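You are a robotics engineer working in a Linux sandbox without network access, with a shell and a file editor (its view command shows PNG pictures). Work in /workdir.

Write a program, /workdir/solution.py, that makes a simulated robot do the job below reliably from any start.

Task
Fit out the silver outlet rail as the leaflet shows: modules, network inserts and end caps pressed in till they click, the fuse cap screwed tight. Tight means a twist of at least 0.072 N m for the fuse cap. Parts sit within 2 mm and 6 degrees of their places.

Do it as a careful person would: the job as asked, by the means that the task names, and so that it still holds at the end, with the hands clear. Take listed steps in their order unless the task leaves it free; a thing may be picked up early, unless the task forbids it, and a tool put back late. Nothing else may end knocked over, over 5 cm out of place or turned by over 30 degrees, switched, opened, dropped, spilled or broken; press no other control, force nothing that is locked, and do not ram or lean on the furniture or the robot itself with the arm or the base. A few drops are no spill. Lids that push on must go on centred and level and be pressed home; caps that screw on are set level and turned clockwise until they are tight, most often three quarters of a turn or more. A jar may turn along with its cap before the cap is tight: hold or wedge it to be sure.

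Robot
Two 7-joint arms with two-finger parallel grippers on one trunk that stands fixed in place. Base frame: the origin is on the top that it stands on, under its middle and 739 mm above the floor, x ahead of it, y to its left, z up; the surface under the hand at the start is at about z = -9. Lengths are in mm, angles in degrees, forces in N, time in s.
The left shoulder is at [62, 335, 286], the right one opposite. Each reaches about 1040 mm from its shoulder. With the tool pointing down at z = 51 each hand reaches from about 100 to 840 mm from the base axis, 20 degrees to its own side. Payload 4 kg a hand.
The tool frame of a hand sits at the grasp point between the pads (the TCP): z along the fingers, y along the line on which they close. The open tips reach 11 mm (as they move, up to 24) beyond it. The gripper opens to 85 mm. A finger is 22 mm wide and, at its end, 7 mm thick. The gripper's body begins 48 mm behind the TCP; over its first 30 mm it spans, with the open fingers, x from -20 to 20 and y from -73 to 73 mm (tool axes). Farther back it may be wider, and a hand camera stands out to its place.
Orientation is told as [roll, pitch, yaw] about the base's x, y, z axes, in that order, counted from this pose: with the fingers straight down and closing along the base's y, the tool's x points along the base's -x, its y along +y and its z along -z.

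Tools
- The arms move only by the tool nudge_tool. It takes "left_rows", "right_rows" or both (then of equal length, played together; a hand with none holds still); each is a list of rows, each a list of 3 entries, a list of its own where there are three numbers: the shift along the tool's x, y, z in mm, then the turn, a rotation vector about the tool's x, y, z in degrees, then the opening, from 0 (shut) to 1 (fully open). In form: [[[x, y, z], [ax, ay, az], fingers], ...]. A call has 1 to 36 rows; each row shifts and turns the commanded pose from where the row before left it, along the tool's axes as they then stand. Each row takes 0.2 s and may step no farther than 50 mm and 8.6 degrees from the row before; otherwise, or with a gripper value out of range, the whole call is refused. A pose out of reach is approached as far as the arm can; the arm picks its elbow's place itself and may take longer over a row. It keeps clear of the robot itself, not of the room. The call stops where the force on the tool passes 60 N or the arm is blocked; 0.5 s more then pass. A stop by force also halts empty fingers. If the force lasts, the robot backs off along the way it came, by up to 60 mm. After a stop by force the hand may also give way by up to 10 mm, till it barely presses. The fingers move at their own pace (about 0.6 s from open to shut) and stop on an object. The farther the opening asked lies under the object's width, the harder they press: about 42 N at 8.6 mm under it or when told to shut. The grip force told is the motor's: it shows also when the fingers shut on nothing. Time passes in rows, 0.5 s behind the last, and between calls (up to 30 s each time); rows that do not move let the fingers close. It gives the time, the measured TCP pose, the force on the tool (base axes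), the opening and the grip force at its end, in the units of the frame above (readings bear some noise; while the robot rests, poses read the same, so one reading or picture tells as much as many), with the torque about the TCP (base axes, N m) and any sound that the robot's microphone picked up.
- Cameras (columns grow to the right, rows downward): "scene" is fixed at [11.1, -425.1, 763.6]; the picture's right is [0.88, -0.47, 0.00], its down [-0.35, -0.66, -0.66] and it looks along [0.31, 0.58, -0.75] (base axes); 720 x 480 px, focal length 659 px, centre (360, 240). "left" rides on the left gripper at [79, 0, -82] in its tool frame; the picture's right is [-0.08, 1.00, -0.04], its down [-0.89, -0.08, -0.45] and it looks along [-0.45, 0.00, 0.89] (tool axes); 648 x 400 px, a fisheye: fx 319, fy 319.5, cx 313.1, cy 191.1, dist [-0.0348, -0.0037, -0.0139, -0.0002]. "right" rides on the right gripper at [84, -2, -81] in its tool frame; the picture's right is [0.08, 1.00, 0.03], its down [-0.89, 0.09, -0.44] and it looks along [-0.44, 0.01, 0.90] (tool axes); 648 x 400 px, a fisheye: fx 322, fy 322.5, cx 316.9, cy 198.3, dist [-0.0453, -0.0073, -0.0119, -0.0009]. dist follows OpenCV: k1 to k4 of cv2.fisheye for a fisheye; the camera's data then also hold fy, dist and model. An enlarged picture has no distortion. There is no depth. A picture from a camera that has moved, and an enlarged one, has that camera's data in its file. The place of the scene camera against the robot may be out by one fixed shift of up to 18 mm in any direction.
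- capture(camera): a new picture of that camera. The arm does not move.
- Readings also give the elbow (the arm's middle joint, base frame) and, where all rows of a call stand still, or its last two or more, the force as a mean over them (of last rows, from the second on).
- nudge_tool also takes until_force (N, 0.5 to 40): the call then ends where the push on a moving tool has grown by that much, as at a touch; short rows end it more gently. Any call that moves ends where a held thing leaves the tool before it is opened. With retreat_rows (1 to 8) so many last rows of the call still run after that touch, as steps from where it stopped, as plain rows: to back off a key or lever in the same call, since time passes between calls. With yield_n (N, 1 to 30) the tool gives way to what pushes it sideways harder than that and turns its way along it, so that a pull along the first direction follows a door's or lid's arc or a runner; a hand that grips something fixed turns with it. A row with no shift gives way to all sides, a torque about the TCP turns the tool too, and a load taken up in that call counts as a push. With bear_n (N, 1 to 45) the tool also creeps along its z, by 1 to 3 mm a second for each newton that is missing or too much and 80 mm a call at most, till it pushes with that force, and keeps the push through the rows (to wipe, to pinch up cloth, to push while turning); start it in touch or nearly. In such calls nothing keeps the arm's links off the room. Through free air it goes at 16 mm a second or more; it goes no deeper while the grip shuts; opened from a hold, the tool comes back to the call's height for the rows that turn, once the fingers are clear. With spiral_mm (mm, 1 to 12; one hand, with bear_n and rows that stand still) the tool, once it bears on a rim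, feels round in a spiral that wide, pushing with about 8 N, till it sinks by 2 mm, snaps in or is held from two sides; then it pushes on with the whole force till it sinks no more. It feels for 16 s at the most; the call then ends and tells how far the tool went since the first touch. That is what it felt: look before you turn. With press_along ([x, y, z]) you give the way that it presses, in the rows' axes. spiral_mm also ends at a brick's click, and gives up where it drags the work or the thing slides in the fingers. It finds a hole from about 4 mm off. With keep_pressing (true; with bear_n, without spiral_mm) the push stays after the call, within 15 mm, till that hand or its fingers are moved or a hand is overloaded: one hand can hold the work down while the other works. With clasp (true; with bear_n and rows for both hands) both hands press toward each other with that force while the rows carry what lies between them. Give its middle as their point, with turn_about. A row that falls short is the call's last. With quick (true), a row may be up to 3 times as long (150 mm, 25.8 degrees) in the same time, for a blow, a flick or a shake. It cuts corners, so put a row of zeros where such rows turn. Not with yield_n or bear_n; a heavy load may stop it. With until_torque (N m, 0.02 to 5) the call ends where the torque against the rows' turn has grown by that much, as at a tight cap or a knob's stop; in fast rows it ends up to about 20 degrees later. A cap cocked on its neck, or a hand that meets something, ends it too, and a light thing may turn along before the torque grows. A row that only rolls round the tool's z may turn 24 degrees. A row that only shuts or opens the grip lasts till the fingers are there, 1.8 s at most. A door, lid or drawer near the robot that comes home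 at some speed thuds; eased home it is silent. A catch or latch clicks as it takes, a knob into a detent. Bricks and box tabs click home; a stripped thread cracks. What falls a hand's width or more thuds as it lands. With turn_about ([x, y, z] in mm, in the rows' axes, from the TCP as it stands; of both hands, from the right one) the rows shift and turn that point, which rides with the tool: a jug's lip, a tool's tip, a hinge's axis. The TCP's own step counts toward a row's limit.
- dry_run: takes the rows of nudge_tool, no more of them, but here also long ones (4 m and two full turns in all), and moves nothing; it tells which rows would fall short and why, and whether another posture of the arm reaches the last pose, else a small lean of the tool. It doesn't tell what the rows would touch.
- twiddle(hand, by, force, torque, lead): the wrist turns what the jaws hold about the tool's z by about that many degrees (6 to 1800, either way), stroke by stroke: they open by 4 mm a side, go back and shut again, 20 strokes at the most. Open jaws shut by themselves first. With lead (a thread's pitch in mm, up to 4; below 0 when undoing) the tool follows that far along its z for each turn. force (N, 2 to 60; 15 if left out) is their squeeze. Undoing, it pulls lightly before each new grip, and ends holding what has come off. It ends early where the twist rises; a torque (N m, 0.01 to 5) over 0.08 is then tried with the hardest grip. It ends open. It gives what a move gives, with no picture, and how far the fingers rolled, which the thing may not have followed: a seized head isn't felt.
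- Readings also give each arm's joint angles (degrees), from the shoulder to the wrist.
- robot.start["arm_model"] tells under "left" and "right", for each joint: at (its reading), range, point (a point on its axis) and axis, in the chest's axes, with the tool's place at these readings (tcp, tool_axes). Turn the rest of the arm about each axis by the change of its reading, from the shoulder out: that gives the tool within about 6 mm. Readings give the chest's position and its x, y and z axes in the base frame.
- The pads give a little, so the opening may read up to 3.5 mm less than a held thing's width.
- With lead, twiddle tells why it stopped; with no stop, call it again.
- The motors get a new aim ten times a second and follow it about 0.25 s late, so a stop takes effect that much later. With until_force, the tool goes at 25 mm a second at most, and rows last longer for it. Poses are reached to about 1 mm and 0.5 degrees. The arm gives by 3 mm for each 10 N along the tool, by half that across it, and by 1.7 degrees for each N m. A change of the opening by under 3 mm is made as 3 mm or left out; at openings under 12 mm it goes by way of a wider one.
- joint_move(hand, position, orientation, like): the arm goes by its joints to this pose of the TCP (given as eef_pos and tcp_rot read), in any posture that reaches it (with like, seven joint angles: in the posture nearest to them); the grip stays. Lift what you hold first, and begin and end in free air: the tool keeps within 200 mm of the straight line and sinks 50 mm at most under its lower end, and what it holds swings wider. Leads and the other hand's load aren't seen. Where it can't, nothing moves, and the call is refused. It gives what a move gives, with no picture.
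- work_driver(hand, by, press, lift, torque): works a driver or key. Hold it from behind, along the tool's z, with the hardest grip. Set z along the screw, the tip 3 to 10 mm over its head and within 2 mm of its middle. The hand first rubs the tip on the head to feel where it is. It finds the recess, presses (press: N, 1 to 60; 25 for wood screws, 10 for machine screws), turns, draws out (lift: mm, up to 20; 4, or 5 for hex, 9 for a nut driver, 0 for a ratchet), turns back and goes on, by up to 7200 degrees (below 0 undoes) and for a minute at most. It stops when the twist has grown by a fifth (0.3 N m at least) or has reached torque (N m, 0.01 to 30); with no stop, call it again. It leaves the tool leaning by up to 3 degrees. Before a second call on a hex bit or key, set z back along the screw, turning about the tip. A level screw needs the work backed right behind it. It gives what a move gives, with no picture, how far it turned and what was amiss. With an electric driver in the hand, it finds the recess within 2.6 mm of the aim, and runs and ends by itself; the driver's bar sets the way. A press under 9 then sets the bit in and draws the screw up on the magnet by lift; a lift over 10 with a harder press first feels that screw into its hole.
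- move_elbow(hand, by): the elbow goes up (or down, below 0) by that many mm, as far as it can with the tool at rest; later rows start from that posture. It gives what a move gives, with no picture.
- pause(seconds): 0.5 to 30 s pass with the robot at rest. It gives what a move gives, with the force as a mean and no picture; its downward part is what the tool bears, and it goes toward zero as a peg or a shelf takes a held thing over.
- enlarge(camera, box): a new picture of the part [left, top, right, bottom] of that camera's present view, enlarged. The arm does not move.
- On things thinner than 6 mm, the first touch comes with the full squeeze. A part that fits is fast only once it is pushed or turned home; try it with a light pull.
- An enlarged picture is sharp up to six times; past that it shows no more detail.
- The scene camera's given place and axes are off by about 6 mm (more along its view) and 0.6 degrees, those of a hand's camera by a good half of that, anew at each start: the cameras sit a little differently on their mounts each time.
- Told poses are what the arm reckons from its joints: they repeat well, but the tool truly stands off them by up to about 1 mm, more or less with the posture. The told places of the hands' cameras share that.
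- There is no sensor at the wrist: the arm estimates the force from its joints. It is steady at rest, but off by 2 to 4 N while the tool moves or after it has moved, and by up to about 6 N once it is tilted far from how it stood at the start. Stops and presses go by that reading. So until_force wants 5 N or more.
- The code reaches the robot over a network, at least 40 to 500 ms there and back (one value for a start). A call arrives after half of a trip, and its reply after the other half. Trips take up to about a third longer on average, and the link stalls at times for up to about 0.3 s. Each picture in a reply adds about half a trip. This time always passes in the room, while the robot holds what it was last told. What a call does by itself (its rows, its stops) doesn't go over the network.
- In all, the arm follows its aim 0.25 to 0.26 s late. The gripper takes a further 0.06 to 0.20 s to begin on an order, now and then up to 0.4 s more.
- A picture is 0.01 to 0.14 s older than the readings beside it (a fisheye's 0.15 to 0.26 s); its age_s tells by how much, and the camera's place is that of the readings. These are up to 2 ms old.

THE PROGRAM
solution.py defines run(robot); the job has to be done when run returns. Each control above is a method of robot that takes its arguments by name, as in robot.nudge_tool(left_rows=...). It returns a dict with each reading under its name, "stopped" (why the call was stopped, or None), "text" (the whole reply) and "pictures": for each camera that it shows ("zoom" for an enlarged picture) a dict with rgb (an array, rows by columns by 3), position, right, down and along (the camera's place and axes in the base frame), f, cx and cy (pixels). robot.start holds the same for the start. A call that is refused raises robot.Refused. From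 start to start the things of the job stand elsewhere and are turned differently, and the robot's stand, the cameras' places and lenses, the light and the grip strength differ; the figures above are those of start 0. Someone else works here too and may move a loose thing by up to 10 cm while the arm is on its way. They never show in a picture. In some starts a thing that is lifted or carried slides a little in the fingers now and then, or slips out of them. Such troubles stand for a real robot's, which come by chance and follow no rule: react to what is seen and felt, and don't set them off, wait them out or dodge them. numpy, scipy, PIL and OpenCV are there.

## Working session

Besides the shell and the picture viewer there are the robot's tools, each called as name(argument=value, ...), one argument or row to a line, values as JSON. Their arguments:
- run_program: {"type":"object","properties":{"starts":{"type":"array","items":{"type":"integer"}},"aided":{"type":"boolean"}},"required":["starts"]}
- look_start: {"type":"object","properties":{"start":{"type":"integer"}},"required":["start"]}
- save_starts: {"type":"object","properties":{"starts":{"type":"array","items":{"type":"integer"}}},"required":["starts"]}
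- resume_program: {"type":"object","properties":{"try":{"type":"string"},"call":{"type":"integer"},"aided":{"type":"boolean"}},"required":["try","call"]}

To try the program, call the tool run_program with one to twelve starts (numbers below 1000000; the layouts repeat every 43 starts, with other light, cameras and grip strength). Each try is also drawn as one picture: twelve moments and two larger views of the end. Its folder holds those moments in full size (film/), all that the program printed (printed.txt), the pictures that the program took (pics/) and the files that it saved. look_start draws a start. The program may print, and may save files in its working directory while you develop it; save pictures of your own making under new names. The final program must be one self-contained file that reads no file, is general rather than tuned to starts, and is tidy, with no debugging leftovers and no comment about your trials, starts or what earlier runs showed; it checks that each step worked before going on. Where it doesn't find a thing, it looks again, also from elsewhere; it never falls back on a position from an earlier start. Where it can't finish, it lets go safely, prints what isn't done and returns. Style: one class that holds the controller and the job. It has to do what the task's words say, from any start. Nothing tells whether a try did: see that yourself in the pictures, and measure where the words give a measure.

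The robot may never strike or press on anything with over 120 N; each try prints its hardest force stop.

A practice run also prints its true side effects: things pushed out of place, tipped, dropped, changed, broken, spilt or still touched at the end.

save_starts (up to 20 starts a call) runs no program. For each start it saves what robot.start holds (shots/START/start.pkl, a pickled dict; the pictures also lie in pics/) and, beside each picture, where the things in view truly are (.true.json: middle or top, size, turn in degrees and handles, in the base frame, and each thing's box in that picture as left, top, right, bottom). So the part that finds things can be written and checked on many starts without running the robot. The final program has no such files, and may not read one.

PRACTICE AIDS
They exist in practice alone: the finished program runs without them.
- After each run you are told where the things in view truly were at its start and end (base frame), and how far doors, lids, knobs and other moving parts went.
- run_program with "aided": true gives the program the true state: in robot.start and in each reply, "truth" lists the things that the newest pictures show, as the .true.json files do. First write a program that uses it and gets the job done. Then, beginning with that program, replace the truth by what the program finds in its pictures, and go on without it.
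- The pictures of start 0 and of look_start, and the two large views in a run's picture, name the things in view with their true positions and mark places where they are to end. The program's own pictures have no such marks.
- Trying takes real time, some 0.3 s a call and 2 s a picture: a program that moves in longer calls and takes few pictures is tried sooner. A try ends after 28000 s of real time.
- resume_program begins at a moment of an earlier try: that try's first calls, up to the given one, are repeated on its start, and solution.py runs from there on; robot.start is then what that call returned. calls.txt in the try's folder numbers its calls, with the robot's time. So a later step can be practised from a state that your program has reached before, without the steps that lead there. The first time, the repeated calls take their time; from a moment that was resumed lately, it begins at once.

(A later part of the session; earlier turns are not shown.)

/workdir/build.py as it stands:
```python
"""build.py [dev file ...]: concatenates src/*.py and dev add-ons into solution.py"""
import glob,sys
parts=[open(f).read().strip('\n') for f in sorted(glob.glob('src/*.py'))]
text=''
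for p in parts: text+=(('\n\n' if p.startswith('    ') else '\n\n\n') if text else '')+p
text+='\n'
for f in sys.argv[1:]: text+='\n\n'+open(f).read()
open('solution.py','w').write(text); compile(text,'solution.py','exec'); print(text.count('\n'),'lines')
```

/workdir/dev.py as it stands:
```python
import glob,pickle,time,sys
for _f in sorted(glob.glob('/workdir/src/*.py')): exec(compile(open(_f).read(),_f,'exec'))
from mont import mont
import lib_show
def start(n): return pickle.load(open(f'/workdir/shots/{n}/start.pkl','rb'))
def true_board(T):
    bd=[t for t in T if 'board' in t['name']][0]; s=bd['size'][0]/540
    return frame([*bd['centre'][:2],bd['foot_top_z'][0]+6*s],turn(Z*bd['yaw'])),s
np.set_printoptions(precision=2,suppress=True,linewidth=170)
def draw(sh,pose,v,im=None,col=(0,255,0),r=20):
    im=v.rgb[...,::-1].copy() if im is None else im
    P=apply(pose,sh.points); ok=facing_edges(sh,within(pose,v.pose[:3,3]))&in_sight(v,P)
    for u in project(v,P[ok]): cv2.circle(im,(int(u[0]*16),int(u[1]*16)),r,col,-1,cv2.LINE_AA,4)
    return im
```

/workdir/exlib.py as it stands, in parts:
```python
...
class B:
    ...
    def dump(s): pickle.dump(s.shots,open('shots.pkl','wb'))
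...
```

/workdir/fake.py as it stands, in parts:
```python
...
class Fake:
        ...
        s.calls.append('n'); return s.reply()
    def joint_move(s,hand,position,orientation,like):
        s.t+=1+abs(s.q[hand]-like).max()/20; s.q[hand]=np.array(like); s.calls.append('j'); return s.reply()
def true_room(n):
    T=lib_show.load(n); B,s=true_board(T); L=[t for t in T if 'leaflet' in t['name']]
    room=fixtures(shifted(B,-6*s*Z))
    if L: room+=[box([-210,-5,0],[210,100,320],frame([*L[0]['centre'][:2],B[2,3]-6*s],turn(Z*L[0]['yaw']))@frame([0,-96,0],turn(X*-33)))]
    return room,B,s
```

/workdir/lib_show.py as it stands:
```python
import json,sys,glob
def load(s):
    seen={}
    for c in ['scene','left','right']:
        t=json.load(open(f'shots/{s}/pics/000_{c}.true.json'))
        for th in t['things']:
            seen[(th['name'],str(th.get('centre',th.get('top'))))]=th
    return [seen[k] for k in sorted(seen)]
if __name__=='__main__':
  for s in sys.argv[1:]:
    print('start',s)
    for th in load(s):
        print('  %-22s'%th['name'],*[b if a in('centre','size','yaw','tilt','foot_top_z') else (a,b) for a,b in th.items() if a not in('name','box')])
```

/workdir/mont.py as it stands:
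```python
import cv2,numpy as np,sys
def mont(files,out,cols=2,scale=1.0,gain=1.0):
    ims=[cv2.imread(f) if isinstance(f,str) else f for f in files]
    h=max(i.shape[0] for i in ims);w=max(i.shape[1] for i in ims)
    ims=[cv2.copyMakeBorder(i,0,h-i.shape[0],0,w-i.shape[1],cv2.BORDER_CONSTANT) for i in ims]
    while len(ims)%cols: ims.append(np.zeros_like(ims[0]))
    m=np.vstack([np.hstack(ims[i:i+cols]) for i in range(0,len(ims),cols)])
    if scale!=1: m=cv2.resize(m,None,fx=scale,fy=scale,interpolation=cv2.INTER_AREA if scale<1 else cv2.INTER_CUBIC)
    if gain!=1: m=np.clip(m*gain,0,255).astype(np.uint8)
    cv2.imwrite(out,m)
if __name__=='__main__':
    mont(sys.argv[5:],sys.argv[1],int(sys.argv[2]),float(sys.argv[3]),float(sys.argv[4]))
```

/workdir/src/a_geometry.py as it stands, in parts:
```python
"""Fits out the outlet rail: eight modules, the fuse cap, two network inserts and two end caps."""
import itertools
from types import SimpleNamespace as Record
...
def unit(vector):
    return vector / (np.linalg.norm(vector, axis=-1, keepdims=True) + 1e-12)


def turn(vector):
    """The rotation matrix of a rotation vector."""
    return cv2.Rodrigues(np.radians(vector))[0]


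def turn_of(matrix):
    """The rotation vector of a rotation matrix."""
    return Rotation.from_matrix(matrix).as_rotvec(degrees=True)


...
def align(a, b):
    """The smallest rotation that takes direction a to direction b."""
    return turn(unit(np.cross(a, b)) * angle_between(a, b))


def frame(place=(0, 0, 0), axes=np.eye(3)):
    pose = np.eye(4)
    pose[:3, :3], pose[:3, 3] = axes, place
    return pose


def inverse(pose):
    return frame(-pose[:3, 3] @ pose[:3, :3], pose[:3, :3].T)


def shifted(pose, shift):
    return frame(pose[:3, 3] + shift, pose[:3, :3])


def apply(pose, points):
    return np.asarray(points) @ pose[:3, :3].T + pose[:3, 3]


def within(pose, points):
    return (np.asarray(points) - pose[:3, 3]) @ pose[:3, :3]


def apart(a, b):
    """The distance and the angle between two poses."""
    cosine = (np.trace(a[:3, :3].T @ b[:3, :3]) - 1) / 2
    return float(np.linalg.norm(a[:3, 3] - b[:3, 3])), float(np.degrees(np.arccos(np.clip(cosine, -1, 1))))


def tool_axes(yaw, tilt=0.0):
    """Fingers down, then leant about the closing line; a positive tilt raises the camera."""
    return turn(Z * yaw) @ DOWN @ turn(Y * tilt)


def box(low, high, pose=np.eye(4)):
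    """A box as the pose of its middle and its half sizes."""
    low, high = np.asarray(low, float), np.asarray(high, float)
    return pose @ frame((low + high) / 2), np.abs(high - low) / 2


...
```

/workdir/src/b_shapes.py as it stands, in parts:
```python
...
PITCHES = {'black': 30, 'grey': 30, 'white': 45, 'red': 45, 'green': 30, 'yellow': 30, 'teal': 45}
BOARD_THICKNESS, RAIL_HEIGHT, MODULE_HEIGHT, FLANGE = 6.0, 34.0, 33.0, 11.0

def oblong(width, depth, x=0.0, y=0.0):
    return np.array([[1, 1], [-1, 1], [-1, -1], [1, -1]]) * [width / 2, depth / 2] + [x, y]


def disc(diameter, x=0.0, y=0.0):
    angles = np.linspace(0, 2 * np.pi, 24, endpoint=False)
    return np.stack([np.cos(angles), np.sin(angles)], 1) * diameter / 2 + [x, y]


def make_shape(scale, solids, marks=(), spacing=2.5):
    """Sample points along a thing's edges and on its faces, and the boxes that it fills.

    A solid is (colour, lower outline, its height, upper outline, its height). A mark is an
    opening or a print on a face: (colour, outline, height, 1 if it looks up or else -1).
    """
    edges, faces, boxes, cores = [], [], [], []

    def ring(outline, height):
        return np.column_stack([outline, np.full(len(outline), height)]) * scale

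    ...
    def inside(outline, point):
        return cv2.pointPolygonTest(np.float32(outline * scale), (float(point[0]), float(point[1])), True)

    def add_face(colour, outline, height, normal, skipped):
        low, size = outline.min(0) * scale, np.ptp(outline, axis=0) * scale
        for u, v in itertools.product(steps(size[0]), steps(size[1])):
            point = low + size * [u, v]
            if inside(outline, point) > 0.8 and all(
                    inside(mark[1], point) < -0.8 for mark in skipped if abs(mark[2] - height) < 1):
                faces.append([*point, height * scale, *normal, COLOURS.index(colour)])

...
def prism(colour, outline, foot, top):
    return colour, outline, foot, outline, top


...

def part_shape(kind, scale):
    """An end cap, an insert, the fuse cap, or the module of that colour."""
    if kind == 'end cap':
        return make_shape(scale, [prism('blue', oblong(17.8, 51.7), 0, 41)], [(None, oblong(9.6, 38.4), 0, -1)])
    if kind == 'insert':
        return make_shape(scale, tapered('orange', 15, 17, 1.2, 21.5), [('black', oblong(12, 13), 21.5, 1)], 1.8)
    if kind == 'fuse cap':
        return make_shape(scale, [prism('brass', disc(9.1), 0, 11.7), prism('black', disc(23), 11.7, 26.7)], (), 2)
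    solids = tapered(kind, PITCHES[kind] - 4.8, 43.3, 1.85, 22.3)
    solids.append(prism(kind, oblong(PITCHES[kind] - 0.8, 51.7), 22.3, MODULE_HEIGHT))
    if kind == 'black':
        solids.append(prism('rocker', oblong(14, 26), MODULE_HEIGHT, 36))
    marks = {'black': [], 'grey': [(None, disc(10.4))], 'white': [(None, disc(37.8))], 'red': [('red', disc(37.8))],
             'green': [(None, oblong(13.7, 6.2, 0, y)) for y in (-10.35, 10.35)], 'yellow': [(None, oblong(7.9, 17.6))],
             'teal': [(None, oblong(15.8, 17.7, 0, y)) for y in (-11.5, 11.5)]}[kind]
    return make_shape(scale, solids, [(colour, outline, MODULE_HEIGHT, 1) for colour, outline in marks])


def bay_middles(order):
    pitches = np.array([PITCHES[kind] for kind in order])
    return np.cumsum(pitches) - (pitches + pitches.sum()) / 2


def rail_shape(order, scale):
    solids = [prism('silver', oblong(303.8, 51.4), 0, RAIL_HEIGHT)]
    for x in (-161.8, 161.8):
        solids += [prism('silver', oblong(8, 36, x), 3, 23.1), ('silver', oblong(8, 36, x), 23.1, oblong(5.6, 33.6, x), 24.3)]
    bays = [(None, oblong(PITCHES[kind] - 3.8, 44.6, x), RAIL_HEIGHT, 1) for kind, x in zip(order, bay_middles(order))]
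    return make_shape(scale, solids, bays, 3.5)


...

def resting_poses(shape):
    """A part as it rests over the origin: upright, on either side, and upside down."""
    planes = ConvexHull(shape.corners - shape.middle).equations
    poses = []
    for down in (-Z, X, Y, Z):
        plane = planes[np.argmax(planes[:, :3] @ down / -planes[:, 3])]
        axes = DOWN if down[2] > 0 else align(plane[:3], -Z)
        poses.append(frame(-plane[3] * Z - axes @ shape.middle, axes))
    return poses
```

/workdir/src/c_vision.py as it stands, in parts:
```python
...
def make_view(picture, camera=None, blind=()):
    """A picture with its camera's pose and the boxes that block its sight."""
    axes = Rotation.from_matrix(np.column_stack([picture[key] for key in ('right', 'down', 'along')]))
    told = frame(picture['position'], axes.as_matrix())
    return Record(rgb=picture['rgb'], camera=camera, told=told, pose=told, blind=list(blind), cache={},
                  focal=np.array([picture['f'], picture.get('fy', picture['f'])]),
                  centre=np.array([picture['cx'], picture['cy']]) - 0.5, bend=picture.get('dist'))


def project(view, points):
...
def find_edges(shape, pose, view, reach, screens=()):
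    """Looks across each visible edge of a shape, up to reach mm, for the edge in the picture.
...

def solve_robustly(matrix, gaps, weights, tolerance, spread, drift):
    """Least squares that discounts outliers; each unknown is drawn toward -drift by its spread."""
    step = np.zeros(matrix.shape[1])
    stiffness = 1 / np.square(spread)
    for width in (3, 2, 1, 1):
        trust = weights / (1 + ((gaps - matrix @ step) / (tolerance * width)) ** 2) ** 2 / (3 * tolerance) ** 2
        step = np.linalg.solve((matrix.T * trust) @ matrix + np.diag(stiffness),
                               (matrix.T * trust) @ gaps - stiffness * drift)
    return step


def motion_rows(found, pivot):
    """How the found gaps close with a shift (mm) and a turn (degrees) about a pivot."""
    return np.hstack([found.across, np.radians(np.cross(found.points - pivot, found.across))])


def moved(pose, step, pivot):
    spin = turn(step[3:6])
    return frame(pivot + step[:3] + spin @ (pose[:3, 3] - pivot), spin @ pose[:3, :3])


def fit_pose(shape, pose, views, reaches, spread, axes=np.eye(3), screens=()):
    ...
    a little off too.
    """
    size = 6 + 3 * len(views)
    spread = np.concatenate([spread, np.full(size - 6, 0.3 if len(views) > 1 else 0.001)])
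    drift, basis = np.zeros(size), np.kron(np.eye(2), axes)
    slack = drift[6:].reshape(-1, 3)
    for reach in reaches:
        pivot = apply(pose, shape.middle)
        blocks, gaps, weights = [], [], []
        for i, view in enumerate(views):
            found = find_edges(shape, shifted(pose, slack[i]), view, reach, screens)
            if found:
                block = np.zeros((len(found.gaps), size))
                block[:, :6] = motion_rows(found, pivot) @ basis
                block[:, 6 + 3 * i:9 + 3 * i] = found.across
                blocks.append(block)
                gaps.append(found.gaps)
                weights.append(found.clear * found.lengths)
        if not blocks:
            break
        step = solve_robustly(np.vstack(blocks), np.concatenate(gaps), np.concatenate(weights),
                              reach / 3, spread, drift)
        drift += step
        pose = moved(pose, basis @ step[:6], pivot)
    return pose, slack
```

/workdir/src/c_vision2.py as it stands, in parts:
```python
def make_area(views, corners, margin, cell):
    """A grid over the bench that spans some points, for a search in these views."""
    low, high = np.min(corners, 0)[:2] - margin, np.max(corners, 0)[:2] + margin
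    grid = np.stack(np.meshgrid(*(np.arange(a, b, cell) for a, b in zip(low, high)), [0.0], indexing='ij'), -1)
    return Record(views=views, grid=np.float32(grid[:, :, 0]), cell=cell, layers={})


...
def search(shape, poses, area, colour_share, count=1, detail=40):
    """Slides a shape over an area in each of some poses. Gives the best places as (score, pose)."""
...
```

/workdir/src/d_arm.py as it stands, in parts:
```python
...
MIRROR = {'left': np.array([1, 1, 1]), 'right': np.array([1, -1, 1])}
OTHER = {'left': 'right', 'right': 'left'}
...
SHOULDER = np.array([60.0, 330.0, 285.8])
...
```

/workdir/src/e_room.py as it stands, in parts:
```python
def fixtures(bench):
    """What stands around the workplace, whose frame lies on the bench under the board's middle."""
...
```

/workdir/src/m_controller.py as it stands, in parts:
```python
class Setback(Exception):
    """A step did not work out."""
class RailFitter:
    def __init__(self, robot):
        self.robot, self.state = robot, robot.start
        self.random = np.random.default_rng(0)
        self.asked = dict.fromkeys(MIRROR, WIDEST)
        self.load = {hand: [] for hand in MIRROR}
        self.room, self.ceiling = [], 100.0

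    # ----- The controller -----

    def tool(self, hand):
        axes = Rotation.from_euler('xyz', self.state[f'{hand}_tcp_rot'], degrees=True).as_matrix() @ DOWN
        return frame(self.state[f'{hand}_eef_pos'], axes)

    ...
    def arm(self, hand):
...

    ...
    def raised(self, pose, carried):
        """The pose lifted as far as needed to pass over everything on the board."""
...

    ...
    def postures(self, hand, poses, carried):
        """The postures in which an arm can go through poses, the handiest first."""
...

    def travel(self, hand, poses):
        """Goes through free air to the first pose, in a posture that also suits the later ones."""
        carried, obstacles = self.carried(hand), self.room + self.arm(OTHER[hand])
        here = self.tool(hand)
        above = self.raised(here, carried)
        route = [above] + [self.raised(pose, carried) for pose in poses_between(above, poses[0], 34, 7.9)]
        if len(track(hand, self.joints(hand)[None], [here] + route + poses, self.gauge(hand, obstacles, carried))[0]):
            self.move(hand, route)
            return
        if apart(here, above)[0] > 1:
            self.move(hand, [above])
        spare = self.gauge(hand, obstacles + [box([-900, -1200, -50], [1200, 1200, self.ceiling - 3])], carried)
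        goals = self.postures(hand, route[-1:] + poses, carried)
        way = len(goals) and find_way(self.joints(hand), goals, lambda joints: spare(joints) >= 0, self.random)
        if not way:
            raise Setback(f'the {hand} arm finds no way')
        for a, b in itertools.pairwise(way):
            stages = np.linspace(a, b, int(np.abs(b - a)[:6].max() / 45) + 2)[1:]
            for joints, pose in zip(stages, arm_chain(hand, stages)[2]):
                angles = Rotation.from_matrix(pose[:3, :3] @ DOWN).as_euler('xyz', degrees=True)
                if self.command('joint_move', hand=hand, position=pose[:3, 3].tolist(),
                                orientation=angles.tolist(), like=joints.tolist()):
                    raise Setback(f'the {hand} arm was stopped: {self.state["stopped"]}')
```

```bash
cd /workdir && df -h . | tail -1 && python - <<'EOF'
s=open('src/b_shapes.py').read()
s=s.replace("def make_shape(scale, solids,","def make_shape(solids,").replace("np.full(len(outline), height)]) * scale","np.full(len(outline), height)])")
s=s.replace("np.float32(outline * scale)","np.float32(outline)").replace("outline.min(0) * scale, np.ptp(outline, axis=0) * scale","outline.min(0), np.ptp(outline, axis=0)").replace("height * scale","height")
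s=s.replace("make_shape(scale, ","make_shape(").replace("(kind, scale)","(kind)")
a=s.index("def bay_middles"); b=s.index("def resting_poses")
s=s[:a]+'''def rail_shape(y=0.0, beside=(), spacing=3.5):
    """The rail with its bays and the two tongues that take the end caps."""
    solids = [prism('silver', oblong(303.8, 51.4, 0, y), 0, RAIL_HEIGHT), *beside]
    for x in TONGUES:
        solids += [prism('silver', oblong(8, 36, x, y), 3, 23.1),
                   ('silver', oblong(8, 36, x, y), 23.1, oblong(5.6, 33.6, x, y), 24.3)]
    return make_shape(solids, [(None, oblong(pitch - 3.8, 44.6, x, y), RAIL_HEIGHT, 1) for x, pitch in BAYS], spacing)


def board_shape():
    """The board, whose top is at z = 0, with the rail on it."""
    return rail_shape(RAIL_ON_BOARD[1], [prism('grey', oblong(540, 260), -BOARD_THICKNESS, 0)], 9)


def leaflet_shape():
    """The sheet, from the middle of its lower edge, with its panels and its view of the rail from above."""
    panels = [oblong(134.3, 88, x, y) for x in (-134.3, 0, 134.3) for y in (51, 139, 227)]
    return make_shape([prism('white', oblong(420, 300, 0, 150), -3, 0)],
                      [(None, outline, 0, 1) for outline in panels[::2] + [oblong(122, 18.4, *PLAN_ON_LEAFLET[:2])]], 12)


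def scaled(shape, factor):
    larger = Record(**vars(shape))
    for name in ('points', 'lengths', 'spots', 'middle', 'radius', 'corners'):
        setattr(larger, name, getattr(shape, name) * factor)
    larger.boxes, larger.cores = ([(frame(middle[:3, 3] * factor), half * factor) for middle, half in boxes]
                                  for boxes in (shape.boxes, shape.cores))
    return larger


'''+s[b:]
s=s.replace("BOARD_THICKNESS, RAIL_HEIGHT,","""BAYS = [(-135, 30), (-105, 30), (-67.5, 45), (-22.5, 45), (22.5, 45), (60, 30), (90, 30), (127.5, 45)]
TONGUES = (-161.8, 161.8)
RAIL_ON_BOARD = np.array([0.0, -75.0, 0.0])
PLAN_ON_LEAFLET = np.array([134.0, 44.5, 0.0])
BOARD_THICKNESS, RAIL_HEIGHT,""",1)
open('src/b_shapes.py','w').write(s)
s=open('src/c_vision.py').read().rstrip('\n')
s=s.replace("cache={},","cache={}, board_colour=0,")
s+='''


def calibrate(shape, pose, scale, views, reaches, doubt):
    """Fits a level shape's pose and size together with how each camera sits off its told place.

    doubt is how many mm the shape's height may be off. Sets the views' poses, and gives the shape's
    pose, its size and the cameras' corrections.
    """
    mounts = {view.camera: np.eye(4) for view in views}
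    columns = {camera: slice(7 + 6 * i, 13 + 6 * i) for i, camera in enumerate(mounts)}
    first = 7 + 6 * len(mounts)
    spread = np.array([30, 30, doubt, 0.03, 0.03, 3, 0.05] + [4, 4, 4, 0.4, 0.4, 0.4] * len(mounts)
                      + [0.3] * 3 * len(views))
    drift = np.zeros(len(spread))
    slack = drift[first:].reshape(-1, 3)
    for view in views:
        view.pose = view.told
    for reach in reaches:
        blocks, founds = [], []
        for i, view in enumerate(views):
            found = find_edges(scaled(shape, scale), shifted(pose, slack[i]), view, reach)
            if found:
                block = np.zeros((len(found.gaps), len(spread)))
                block[:, :6] = motion_rows(found, pose[:3, 3])
                block[:, 6] = ((found.points - pose[:3, 3]) * found.across).sum(1)
                block[:, columns[view.camera]] = -motion_rows(found, view.pose[:3, 3], view.pose[:3, :3])
                block[:, first + 3 * i:first + 3 * i + 3] = found.across
                blocks.append(block)
                founds.append(found)
        step = solve_robustly(blocks, founds, reach / 3, spread, drift)
        drift += step
        pose, scale = moved(pose, step, pose[:3, 3]), scale * (1 + step[6])
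        for camera, column in columns.items():
            mounts[camera] = mounts[camera] @ frame(step[column][:3], turn(step[column][3:]))
        for view in views:
            view.pose = view.told @ mounts[view.camera]
    return pose, scale, mounts


def edge_match(shape, pose, views, tolerance, screens=()):
    """The length of a shape's edges that the pictures bear out, and the length that they ought to show."""
    shown, due = 0.0, 0.0
    for view in views:
        found = find_edges(shape, pose, view, 2 * tolerance, screens)
        if found:
            shown += found.lengths @ (found.clear * np.exp(-(found.gaps / tolerance) ** 2))
            due += found.lengths.sum()
    return shown, due
'''
s=s.replace('''def solve_robustly(matrix, gaps, weights, tolerance, spread, drift):
    """Least squares that discounts outliers; each unknown is drawn toward -drift by its spread."""
    step = np.zeros(matrix.shape[1])
''','''def solve_robustly(blocks, founds, tolerance, spread, drift):
    """The step that best closes the found gaps, outliers aside; each unknown's spread draws it back."""
    step = np.zeros(len(spread))
    if not blocks:
        return step
    matrix, gaps = np.vstack(blocks), np.concatenate([found.gaps for found in founds])
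    weights = np.concatenate([found.clear * found.lengths for found in founds])
''')
s=s.replace('''def motion_rows(found, pivot):''','''def motion_rows(found, pivot, axes=np.eye(3)):''').replace("np.hstack([found.across, np.radians(np.cross(found.points - pivot, found.across))])","np.hstack([found.across @ axes, np.radians(np.cross(found.points - pivot, found.across)) @ axes])")
s=s.replace("        blocks, gaps, weights = [], [], []\n","        blocks, founds = [], []\n").replace("motion_rows(found, pivot) @ basis","motion_rows(found, pivot, axes)")
s=s.replace('''                gaps.append(found.gaps)
                weights.append(found.clear * found.lengths)
        if not blocks:
            break
        step = solve_robustly(np.vstack(blocks), np.concatenate(gaps), np.concatenate(weights),
                              reach / 3, spread, drift)
''','''                founds.append(found)
        step = solve_robustly(blocks, founds, reach / 3, spread, drift)
''')
open('src/c_vision.py','w').write(s)
EOF
cat >> src/c_vision2.py <<'EOF'


def find_board(views):
    """The board's pose and size in pictures of the whole bench, or None."""
    shape, area = board_shape(), make_area(views, [[180, -300], [440, 240]], 330, 5)
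    poses = [frame(axes=turn(Z * yaw)) for yaw in np.arange(-130, -49, 2)]
    guesses = [(score, pose, scale) for scale in np.arange(0.9, 1.11, 0.025)
               for score, pose in search(scaled(shape, scale), poses, area, 0, 3, 110)]
    results = []
    for _, pose, scale in sorted(guesses, key=lambda guess: -guess[0])[:12]:
        pose, scale, _ = calibrate(shape, pose, scale, views, [16, 14, 12, 9, 7, 5, 4, 3], 4)
        shown, due = edge_match(scaled(shape, scale), pose, views, 2)
        results.append((shown / (due + 500), pose, scale))
    return max(results, key=lambda result: result[0])
EOF
cat > t_board.py <<'EOF'
from fake import *
ims=[]; E=[]
for n in range(87):
    f=Fake(n); b=RailFitter(f); _,B,s=true_room(n); t=time.time()
    views=[]
    for c,p in f.start['pictures'].items():
        blind=sum([b.arm(h) for h in MIRROR if h!=c],[])+(b.arm(c)[:7] if c in MIRROR else [])+fixtures(B)[-4:]
        views.append(make_view(p,c,blind))
    sco,P,sc=find_board(views); E.append([sco,sc-s,*within(B,P[:3,3]),apart(P,B)[1],time.time()-t])
    if apart(P,B)[0]>11 or sco<.25: print(n,np.array(E[-1]))
    if apart(P,B)[0]>20: ims+=[draw(scaled(board_shape(),sc),P,v) for v in views]
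print(np.percentile(E,[0,5,50,95,100],axis=0))
if ims: mont(ims[:12],'v/a.png',3,.6)
EOF
python t_board.py
```

```text
/dev/vda        252G  2.2G   79G   3% /
21 [  0.41   0.02 -10.35  72.17  -0.64   0.13   2.06]
31 [  0.7    0.01  -1.43 -17.19   2.84   0.46   2.44]
35 [  0.35  -0.17 -46.72  80.82  -4.78   0.19   2.28]
48 [  0.72   0.02 -13.94   0.74   2.2    0.18   2.32]Traceback (most recent call last):
  File "/workdir/t_board.py", line 4, in <module>
    f=Fake(n); b=RailFitter(f); _,B,s=true_room(n); t=time.time()
                                      ~~~~~~~~~^^^
  File "/workdir/fake.py", line 20, in true_room
    T=lib_show.load(n); B,s=true_board(T); L=[t for t in T if 'leaflet' in t['name']]
                            ~~~~~~~~~~^^^
  File "/workdir/dev.py", line 7, in true_board
    bd=[t for t in T if 'board' in t['name']][0]; s=bd['size'][0]/540
       ~~~~~~~~~~~~~~~~~~~~~~~~~~~~~~~~~~~~~~^^^
IndexError: list index out of range
```

```bash
cd /workdir && python - <<'EOF'
s=open('src/c_vision2.py').read()
s=s[:s.index("def find_board")]+'''def find_board(views):
    """The board in pictures of the whole bench: how well it shows there (0 to 1), its pose and its size."""
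    shape, results = board_shape(), []
    poses = [frame(axes=turn(Z * yaw)) for yaw in np.arange(-130, -49, 2)]
    for area in [make_area([view], [[180, -300], [440, 240]], 330, 4) for view in views]:
        guesses = [(score, pose, scale) for scale in np.arange(0.9, 1.11, 0.02)
                   for score, pose in search(scaled(shape, scale), poses, area, 0, 3, 130)]
        tried = []
        for _, pose, scale in sorted(guesses, key=lambda guess: -guess[0]):
            if len(tried) < 5 and all(apart(pose, other)[0] > 20 for other, _ in tried):
                tried.append((pose, scale))
        results += tried
    for index, (pose, scale) in enumerate(results):
        pose, scale, _ = calibrate(shape, pose, scale, views, [16, 14, 12, 9, 7, 5, 4, 3], 4)
        shown, due = edge_match(scaled(shape, scale), pose, views, 2)
        results[index] = shown / (due + 500), pose, scale
    return max(results, key=lambda result: result[0])
'''
open('src/c_vision2.py','w').write(s)
s=open('fake.py').read()
s=s.replace("T=lib_show.load(n); B","T=lib_show.load(n)+lib_show.load(n%43); B")
open('fake.py','w').write(s)
s=open('t_board.py').read()
s=s.replace("sco<.25","sco<.5").replace("[0]>20:","[0]>20 or sco<.45:").replace("range(87)","range(int(sys.argv[1]),87,2)").replace("'v/a.png'","'v/a%s.png'%sys.argv[1]")
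open('t_board.py','w').write(s)
EOF
export OMP_NUM_THREADS=1 OPENBLAS_NUM_THREADS=1; rm -f v/a0.png v/a1.png; (python t_board.py 0 > v/o0.txt & python t_board.py 1 > v/o1.txt; wait); cat v/o0.txt v/o1.txt; ls v/a?.png
```

```text
48 [  0.72   0.02 -12.88   0.96   1.75   0.19   3.94]
56 [  0.74  -0.   -12.16  -1.07   4.78   0.1    3.78]
[[  0.62  -0.03 -12.88  -7.56  -7.14   0.01   3.78]
 [  0.65  -0.01  -4.93  -4.31  -5.2    0.08   3.87]
 [  0.72   0.    -0.55   0.57  -0.79   0.27   3.99]
 [  0.77   0.02   4.11   4.57   5.2    0.6    4.21]
 [  0.77   0.02   6.77   9.89   6.65   0.72   4.26]]
31 [  0.68   0.01  -1.58 -12.86   1.53   0.26   3.95]
35 [ 0.37  0.   24.25 -1.3  -3.47  0.12  3.83]
85 [  0.55  -0.02 -27.9   -1.     4.52   0.34   4.  ]
[[  0.37  -0.02 -27.9  -12.86  -7.99   0.01   3.8 ]
 [  0.62  -0.    -8.91  -2.25  -5.68   0.02   3.85]
 [  0.72   0.01   0.23   0.88  -0.92   0.21   4.  ]
 [  0.79   0.02   4.97   4.8    3.08   0.45   4.15]
 [  0.79   0.03  24.25   6.5    4.52   0.83   4.26]]
v/a1.png
v/a2.png
```

View /workdir/v/a1.png

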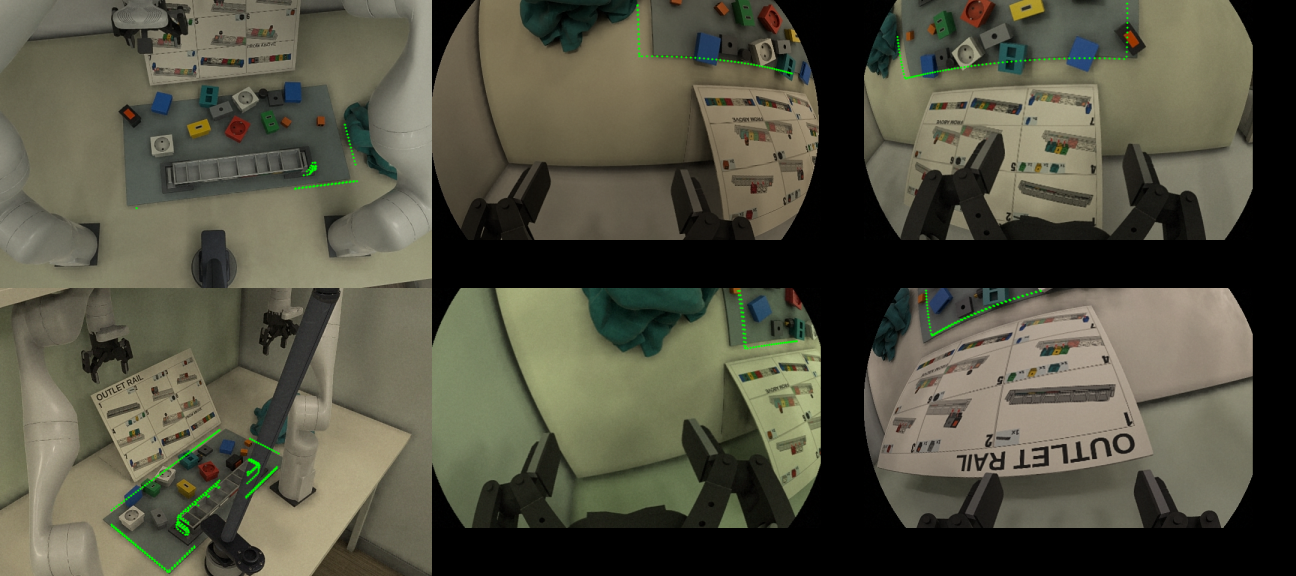

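```bash
cd /workdir && sed -i 's/+fixtures(B)\[-4:\]/+fixtures(B)[-2:]/' t_board.py && export OMP_NUM_THREADS=1 OPENBLAS_NUM_THREADS=1; (python t_board.py 0 > v/o0.txt & python t_board.py 1 > v/o1.txt; wait); cat v/o0.txt v/o1.txt | grep -v "^ \["; python - <<'EOF'
from fake import *
L=[]
for n in range(87):
    T=lib_show.load(n)
    try: B,s=true_board(T)
    except: print(n,'no board',[t['name'] for t in T]); continue
    for t in T:
        if 'leaflet' in t['name']: L.append([*within(B,t['centre'])[:2],t['yaw']-turn_of(B[:3,:3])[2],s,within(B,t['centre'])[1]-130*s]); break
print(np.percentile(L,[0,5,50,95,100],axis=0))
print({tuple(np.round(start(n)['pictures']['scene']['position'],-2).astype(int).tolist()) for n in range(87)})
EOF
```

```text
48 [  0.72   0.02 -12.88   0.96   1.75   0.19   4.05]
56 [  0.74  -0.   -12.16  -1.07   4.78   0.1    3.85]
[[  0.62  -0.03 -12.88  -7.56  -7.07   0.04   3.85]
31 [  0.69   0.01  -1.55 -13.01   1.65   0.27   4.18]
55 [ 0.64 -0.   13.9   1.73  4.77  0.28  4.09]
85 [  0.56  -0.02 -26.59  -1.02   5.53   0.4    4.28]
[[  0.56  -0.02 -26.59 -13.01  -7.98   0.01   3.85]
58 no board ['black switch module', 'blue end cap', 'blue end cap', 'fuse cap', 'green charger module', 'grey fuse module', 'network insert', 'network insert', 'outlet rail leaflet', 'red backup module', 'teal data module', 'teal t-shirt', 'white mains module', 'white mains module', 'yellow video module']
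82 no board ['black switch module', 'blue end cap', 'blue end cap', 'fuse cap', 'green charger module', 'grey fuse module', 'network insert', 'network insert', 'outlet rail', 'outlet rail leaflet', 'red backup module', 'teal data module', 'teal t-shirt', 'white mains module', 'white mains module', 'yellow video module']
[[-102.31  247.12   -5.      0.93  113.51]
 [ -76.11  271.64   -2.      0.93  142.94]
 [  -0.08  293.54    0.      1.01  161.12]
 [  35.83  296.94    1.85    1.07  171.29]
 [  88.01  299.97    3.      1.08  172.98]]
{(-300, 500, 500), (100, -700, 700), (-100, -400, 700), (0, -100, 900), (-100, 300, 800), (200, -500, 700), (0, -400, 800), (-100, 400, 600), (-200, 300, 700), (-300, 300, 600), (100, 800, 600), (-100, -400, 800), (-300, 300, 1100), (100, -500, 800), (-100, -200, 800), (-200, 300, 800), (0, 900, 800), (-100, 0, 800), (-100, -500, 700), (200, 600, 800), (0, -200, 900), (-200, 100, 900), (-300, 300, 700), (0, 200, 800), (-200, 400, 600), (-100, 400, 700), (200, 700, 600), (-200, -300, 600), (-100, -300, 700), (100, 700, 500), (-400, 400, 900), (-100, 400, 800), (0, 400, 800), (-300, -300, 600), (-300, 400, 1000), (0, -200, 1000), (0, -500, 800), (0, 600, 800), (-200, 400, 700), (0, -300, 800), (200, 700, 700), (-200, 200, 800), (100, 700, 600), (-200, -300, 700), (-100, -300, 800), (0, 0, 1000), (100, -400, 800), (0, -400, 700), (0, -300, 900), (0, 300, 800), (-200, -400, 1100), (-200, 300, 600), (100, 300, 800), (0, 700, 700), (100, 700, 700), (200, 800, 600), (100, 100, 900), (-200, 400, 400), (0, -700, 700)}
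```

```bash
cd /workdir && python - <<'EOF'
s=open('src/m_controller.py').read()
s=s.replace("""        self.room, self.ceiling = [], 100.0
""","""        self.room, self.ceiling = [], 100.0
        self.parked = set()
        self.mounts = {camera: np.eye(4) for camera in ('scene', 'left', 'right')}
        self.brackets = {hand: inverse(self.tool(hand)) @ make_view(robot.start['pictures'][hand]).told
                         for hand in MIRROR}
""")
s=s.replace("""        carried, obstacles = self.carried(hand), self.room + self.arm(OTHER[hand])
""","""        self.parked.discard(hand)
        carried, obstacles = self.carried(hand), self.room + self.arm(OTHER[hand])
""")
s+='''
    def go_to_any(self, hand, poses):
        """Goes to the first of some poses that the arm can get to."""
        reachable = (pose for pose in poses if len(self.postures(hand, [pose], self.carried(hand))))
        for pose in itertools.islice(reachable, 4):
            with contextlib.suppress(Setback):
                return self.travel(hand, [pose])
        raise Setback(f'the {hand} arm cannot get there')

    def park(self, hand):
        """Takes an arm off to its side of the bench."""
        if hand not in self.parked:
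            side, here = -MIRROR[hand][1], self.tool(hand)
            places = apply(self.board, [[side * x, y, 230] for x in (510, 440) for y in (0, 100, 200, -150)])
            turns = sorted((tool_axes(yaw) for yaw in range(0, 360, 30)), key=lambda axes: apart(frame(axes=axes), here)[1])
            self.go_to_any(hand, [frame(place, axes) for place in places for axes in turns])
            self.parked.add(hand)
'''
open('src/m_controller.py','w').write(s)
s=open('src/a_geometry.py').read()
s=s.replace("import itertools","import contextlib\nimport itertools")
open('src/a_geometry.py','w').write(s)
EOF
cat > src/e_room.py <<'EOF'
def fixtures(bench):
    """The bench, its shelf and walls, the shirt beside the board, and the robot's stand.

    The bench's frame lies on its top, under the board's middle.
    """
    spans = [([-1500, -1200, -200], [900, 400, -1]), ([-1500, -41, 705], [900, 400, 800]),
             ([690, -900, 0], [900, 900, 1200]), ([-1500, 395, 0], [900, 600, 1200]),
             ([305, -160, 0], [580, 170, 60]), ([335, -120, 0], [560, 140, 145])]
    stand = [box([-20, -20, 0], [20, 20, 1200]), box([-95, -55, 0], [95, 55, 130])]
    stand += [box((SHOULDER - [50, 50, 290]) * side, (SHOULDER + [50, 50, 45]) * side) for side in MIRROR.values()]
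    return [box(low, high, bench) for low, high in spans] + stand
EOF
cat > src/n_looking.py <<'EOF'
    # ----- Looking -----

    def view_of(self, picture, camera):
        blind = [piece for hand in MIRROR for piece in self.arm(hand)[:7 if hand == camera else None]]
        view = make_view(picture, camera, blind)
        view.pose = view.told @ self.mounts[camera]
        return view

    def photo(self, hand, target, radius):
        """An enlarged picture of what lies within a radius of a point."""
        whole = make_view(self.robot.start['pictures'][hand])
        whole.pose = self.tool(hand) @ self.brackets[hand] @ self.mounts[hand]
        rim = np.column_stack([disc(2 * radius), np.zeros(24)]) @ align(Z, whole.pose[:3, 3] - target).T
        pixels, size = project(whole, target + rim), np.array(whole.rgb.shape[1::-1])
        side = int(np.clip(np.ptp(pixels, axis=0).mean(), 70, size[1] - 40))
        corner = np.clip(pixels.mean(0) - side / 2, 0, size - side).astype(int)
        reply = self.robot.enlarge(camera=hand, box=[*corner.tolist(), *(corner + side).tolist()])
        return self.view_of(reply['pictures']['zoom'], hand)

    def viewpoint(self, hand, target, distance, yaw, tilt):
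        """The tool pose that has a point in the free part of the camera's view."""
        axes = tool_axes(yaw, tilt)
        pose = frame(target - axes @ (self.brackets[hand][:3, 3] + distance * unit(Z - X / 4)), axes)
        return self.raised(pose, self.carried(hand))

    def look_from(self, hand, target, distance, yaw, tilt):
        """Brings a camera before a point, as nearly as the arm allows with that yaw and tilt."""
        self.park(OTHER[hand])
        changes = sorted(itertools.product(range(-160, 181, 20), (0, -15, 15, -30, 30), (1, 0.85, 1.2)),
                         key=lambda change: abs(change[0]) + 3 * abs(change[1]) + 200 * abs(change[2] - 1))
        self.go_to_any(hand, (self.viewpoint(hand, target, distance * farther, yaw + around, tilt + lean)
                              for around, lean, farther in changes))

    def tour(self, hand):
        """Pictures of the board and the rail from several sides."""
        side, facing, views = -MIRROR[hand][1], turn_of(self.board[:3, :3])[2] + 90, []
        halves = [([x, 35, 10], 190) for x in (-150, 150)]
        stations = [([side * 140, 10, 0], 340, side * 60, -5, halves),
                    ([side * 110, -75, 30], 170, side * 75, 40, None),
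                    ([side * 90, 60, 0], 340, side * 170, 0, halves),
                    ([side * 20, -75, 30], 190, side * 175, -20, None),
                    ([side * 90, -75, 30], 170, side * 265, 0, None)]
        for aim, distance, yaw, tilt, shots in stations:
            with contextlib.suppress(Setback):
                self.look_from(hand, apply(self.board, aim), distance, facing + yaw, tilt)
                views += [self.photo(hand, apply(self.board, target), radius) for target, radius in shots or [(aim, 75)]]
        return views

    def furnish(self, leaflet, half_width):
        """Sets out what the arms have to keep clear of."""
        camera = self.robot.start['pictures']['scene']['position']
        self.room = fixtures(shifted(self.board, -BOARD_THICKNESS * self.scale * Z))
        self.room += [box([-half_width, 0, -120], [half_width, 305, 3], leaflet), box(camera - 30, camera + 30)]

    def survey(self):
        views = [self.view_of(picture, camera) for camera, picture in self.robot.start['pictures'].items()]
        score, self.board, self.scale = find_board(views)
        self.furnish(self.board @ frame([0, 145, 0], turn(X * 60)), 320)
        self.ceiling = self.board[2, 3] + 70
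        return views + self.tour('right') + self.tour('left')
EOF
cat > t_survey.py <<'EOF'
def run(robot):
    b=RailFitter(robot); T={}
    def note(r):
        for t in r.get('truth',[]): T[(t['name'],str(t.get('centre')))]=dict(t,at=b.state['time'])
    note(robot.start); e=robot.enlarge
    def enl(**k): r=e(**k); note(r); return r
    robot.enlarge=enl
    views=b.survey()
    for v in views: v.cache={}
    pickle.dump((views,list(T.values()),b.board,b.scale),open('survey.pkl','wb'))
EOF
python - <<'EOF'
s=open('fake.py').read()
s=s.replace("    def joint_move","    def enlarge(s,camera,box): s.calls.append('P'); return {'pictures':{'zoom':s.start['pictures'][camera]}}\n    def joint_move")
open('fake.py','w').write(s)
EOF
cat > t_tour.py <<'EOF'
from fake import *
for n in range(int(sys.argv[1]),43,2):
    f=Fake(n); b=RailFitter(f); _,b.board,b.scale=true_room(n); b.ceiling=70; t=time.time()
    b.furnish(b.board @ frame([0, 145, 0], turn(X * 60)), 320)
    k=[len(b.tour(h)) for h in ('right','left')]
    print(n,k,''.join(f.calls),'%.0fs t%.0f'%(time.time()-t,f.t),[int(f.q[h][1]) for h in MIRROR])
EOF
export OMP_NUM_THREADS=1 OPENBLAS_NUM_THREADS=1; (python t_tour.py 0 > v/o0.txt & python t_tour.py 1 > v/o1.txt; wait); cat v/o0.txt; grep -v "\[7, 7\].*\[[0-9]*, [0-9]*\]" v/o1.txt
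```

```text
Traceback (most recent call last):
  File "/workdir/t_tour.py", line 1, in <module>
    from fake import *
  File "/workdir/fake.py", line 1, in <module>
    from dev import *
  File "/workdir/dev.py", line 2, in <module>
    for _f in sorted(glob.glob('/workdir/src/*.py')): exec(compile(open(_f).read(),_f,'exec'))
                                                           ~~~~~~~^^^^^^^^^^^^^^^^^^^^^^^^^^^
  File "/workdir/src/n_looking.py", line 3
    def view_of(self, picture, camera):
IndentationError: unexpected indent
Traceback (most recent call last):
  File "/workdir/t_tour.py", line 1, in <module>
    from fake import *
  File "/workdir/fake.py", line 1, in <module>
    from dev import *
  File "/workdir/dev.py", line 2, in <module>
    for _f in sorted(glob.glob('/workdir/src/*.py')): exec(compile(open(_f).read(),_f,'exec'))
                                                           ~~~~~~~^^^^^^^^^^^^^^^^^^^^^^^^^^^
  File "/workdir/src/n_looking.py", line 3
    def view_of(self, picture, camera):
IndentationError: unexpected indent
```

```bash
cd /workdir && python - <<'EOF'
s=open('dev.py').read().split('\n')
s[0]="import os\nos.environ['OMP_NUM_THREADS']=os.environ['OPENBLAS_NUM_THREADS']='1'\nimport glob,pickle,time,sys"
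s[1]="_t='\\n\\n'.join(open(_f).read() for _f in sorted(glob.glob('/workdir/src/*.py'))); open('/workdir/v/all.py','w').write(_t); exec(compile(_t,'/workdir/v/all.py','exec')); cv2.setNumThreads(1)"
open('dev.py','w').write('\n'.join(s))
EOF
(python t_tour.py 0 > v/o0.txt & python t_tour.py 1 > v/o1.txt; wait); cat v/o0.txt; grep -v "\[7, 7\].*\[[0-9]*, [0-9]*\]" v/o1.txt
```

```text
0 [7, 7] jjjjjnPPjjjjjjjjjPjjPPnPnPjjjjjjjPPjjjPjjPPjPjjjjP 13s t113 [-29, 27]
2 [7, 7] njjPPjjjjjjPnPPnPnPjjjjnPPnPjjPPnPnP 2s t64 [75, 23]
4 [7, 7] jjjjjPPjjPnPPnPjjPnjPPjjjjPnPPnPnP 1s t60 [28, 26]
6 [7, 7] jjPPnPjPPnPnPjjjnPPjjPnPPnPnP 1s t64 [20, 13]
8 [7, 7] jjjjjPPjjjPnPPjPjjjPjjjPPjjjjjjPnPPnPnP 1s t76 [23, 11]
10 [7, 7] jjjnPPnPnPPnPnPnjjPPjjPjPPnPnP 1s t52 [64, 23]
12 [7, 7] nnPPjjjPnPPnPjjPnnPPjjPjPPnPnP 1s t51 [59, 56]
14 [7, 7] jjjnPPjjjPnPPnPjjjjPjjjjjPPjjjjjjjjPnPPnPnP 2s t78 [63, -29]
16 [7, 7] jjjjnPPjjjjPnPPjPnPjjjjjPPjjPjPPnPnP 3s t67 [70, -30]
18 [7, 7] jjjPPjjPjPPnPnPjjjjjjjnPPjjPjjPPnPnP 6s t99 [86, 25]
20 [7, 7] jjjnPPnPjPPnPnPjjjjjPPnPjjPPnPnP 1s t63 [74, 27]
22 [7, 7] jjjjnPPjjjPnPPjPjjjjPjjjjPPjjPjPPnPnP 2s t83 [64, 18]
24 [7, 7] jnPPjjjjjjjPjjPPnPjjjjPjjjnPPjjPnPPnPnP 1s t87 [23, 33]
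26 [7, 7] jjjjPPjjPnPPnPnPnjjjjPPjjjjjPjjPPnPnP 3s t98 [75, 18]
28 [7, 7] jnPPnPjjPPnPnPjjjnPPjjPnPPnPnP 1s t62 [22, 28]
30 [7, 7] jjjnPPjjjjPnPPjPnPnnPPnPjPPnPnP 2s t66 [11, 4]
32 [7, 7] jjjjjPPjjjPnPPjPjjjjPjjjjPPjjPjPPnPnP 1s t75 [70, 17]
34 [7, 7] jjjjjnPPjjjPnPPjPjjjjPnjjjjjPPnPjPPnPnP 1s t91 [75, 27]
36 [7, 7] jjjPPnPnPPnPnPnnPPjjPnPPnPnP 1s t60 [21, -7]
38 [7, 7] jjjjPPnPjPPnPnPjjjjjPPnPjPPnPnP 1s t65 [75, 7]
40 [7, 7] jjjPPjjPjPPnPnPjjjjjjjPPnPjPPnPnP 3s t71 [89, 37]
42 [7, 7] jjjnPPjjjjjjPjjjjjPPjjPjjjjjPjjjjPPjjPjPPnPnP 6s t100 [74, 45]
15 [7, 6] jnPPnPnPPnPnPnjjjjjjjPPjjPPjjjPjjP 54s t57 [-28, 43]
17 [7, 7] njPPnPjPPnPnPjjnPPjjjjjjPjjPPnPjjjjjP 2s t89 [-28, 29]
39 [7, 7] jjjnPPjjjPnPPnPjPjjjjjPPjjPjjPPnPnP 1s t78 [64, -29]
```

```bash
cd /workdir && python build.py trace.py t_survey.py
```

```text
973 lines
```

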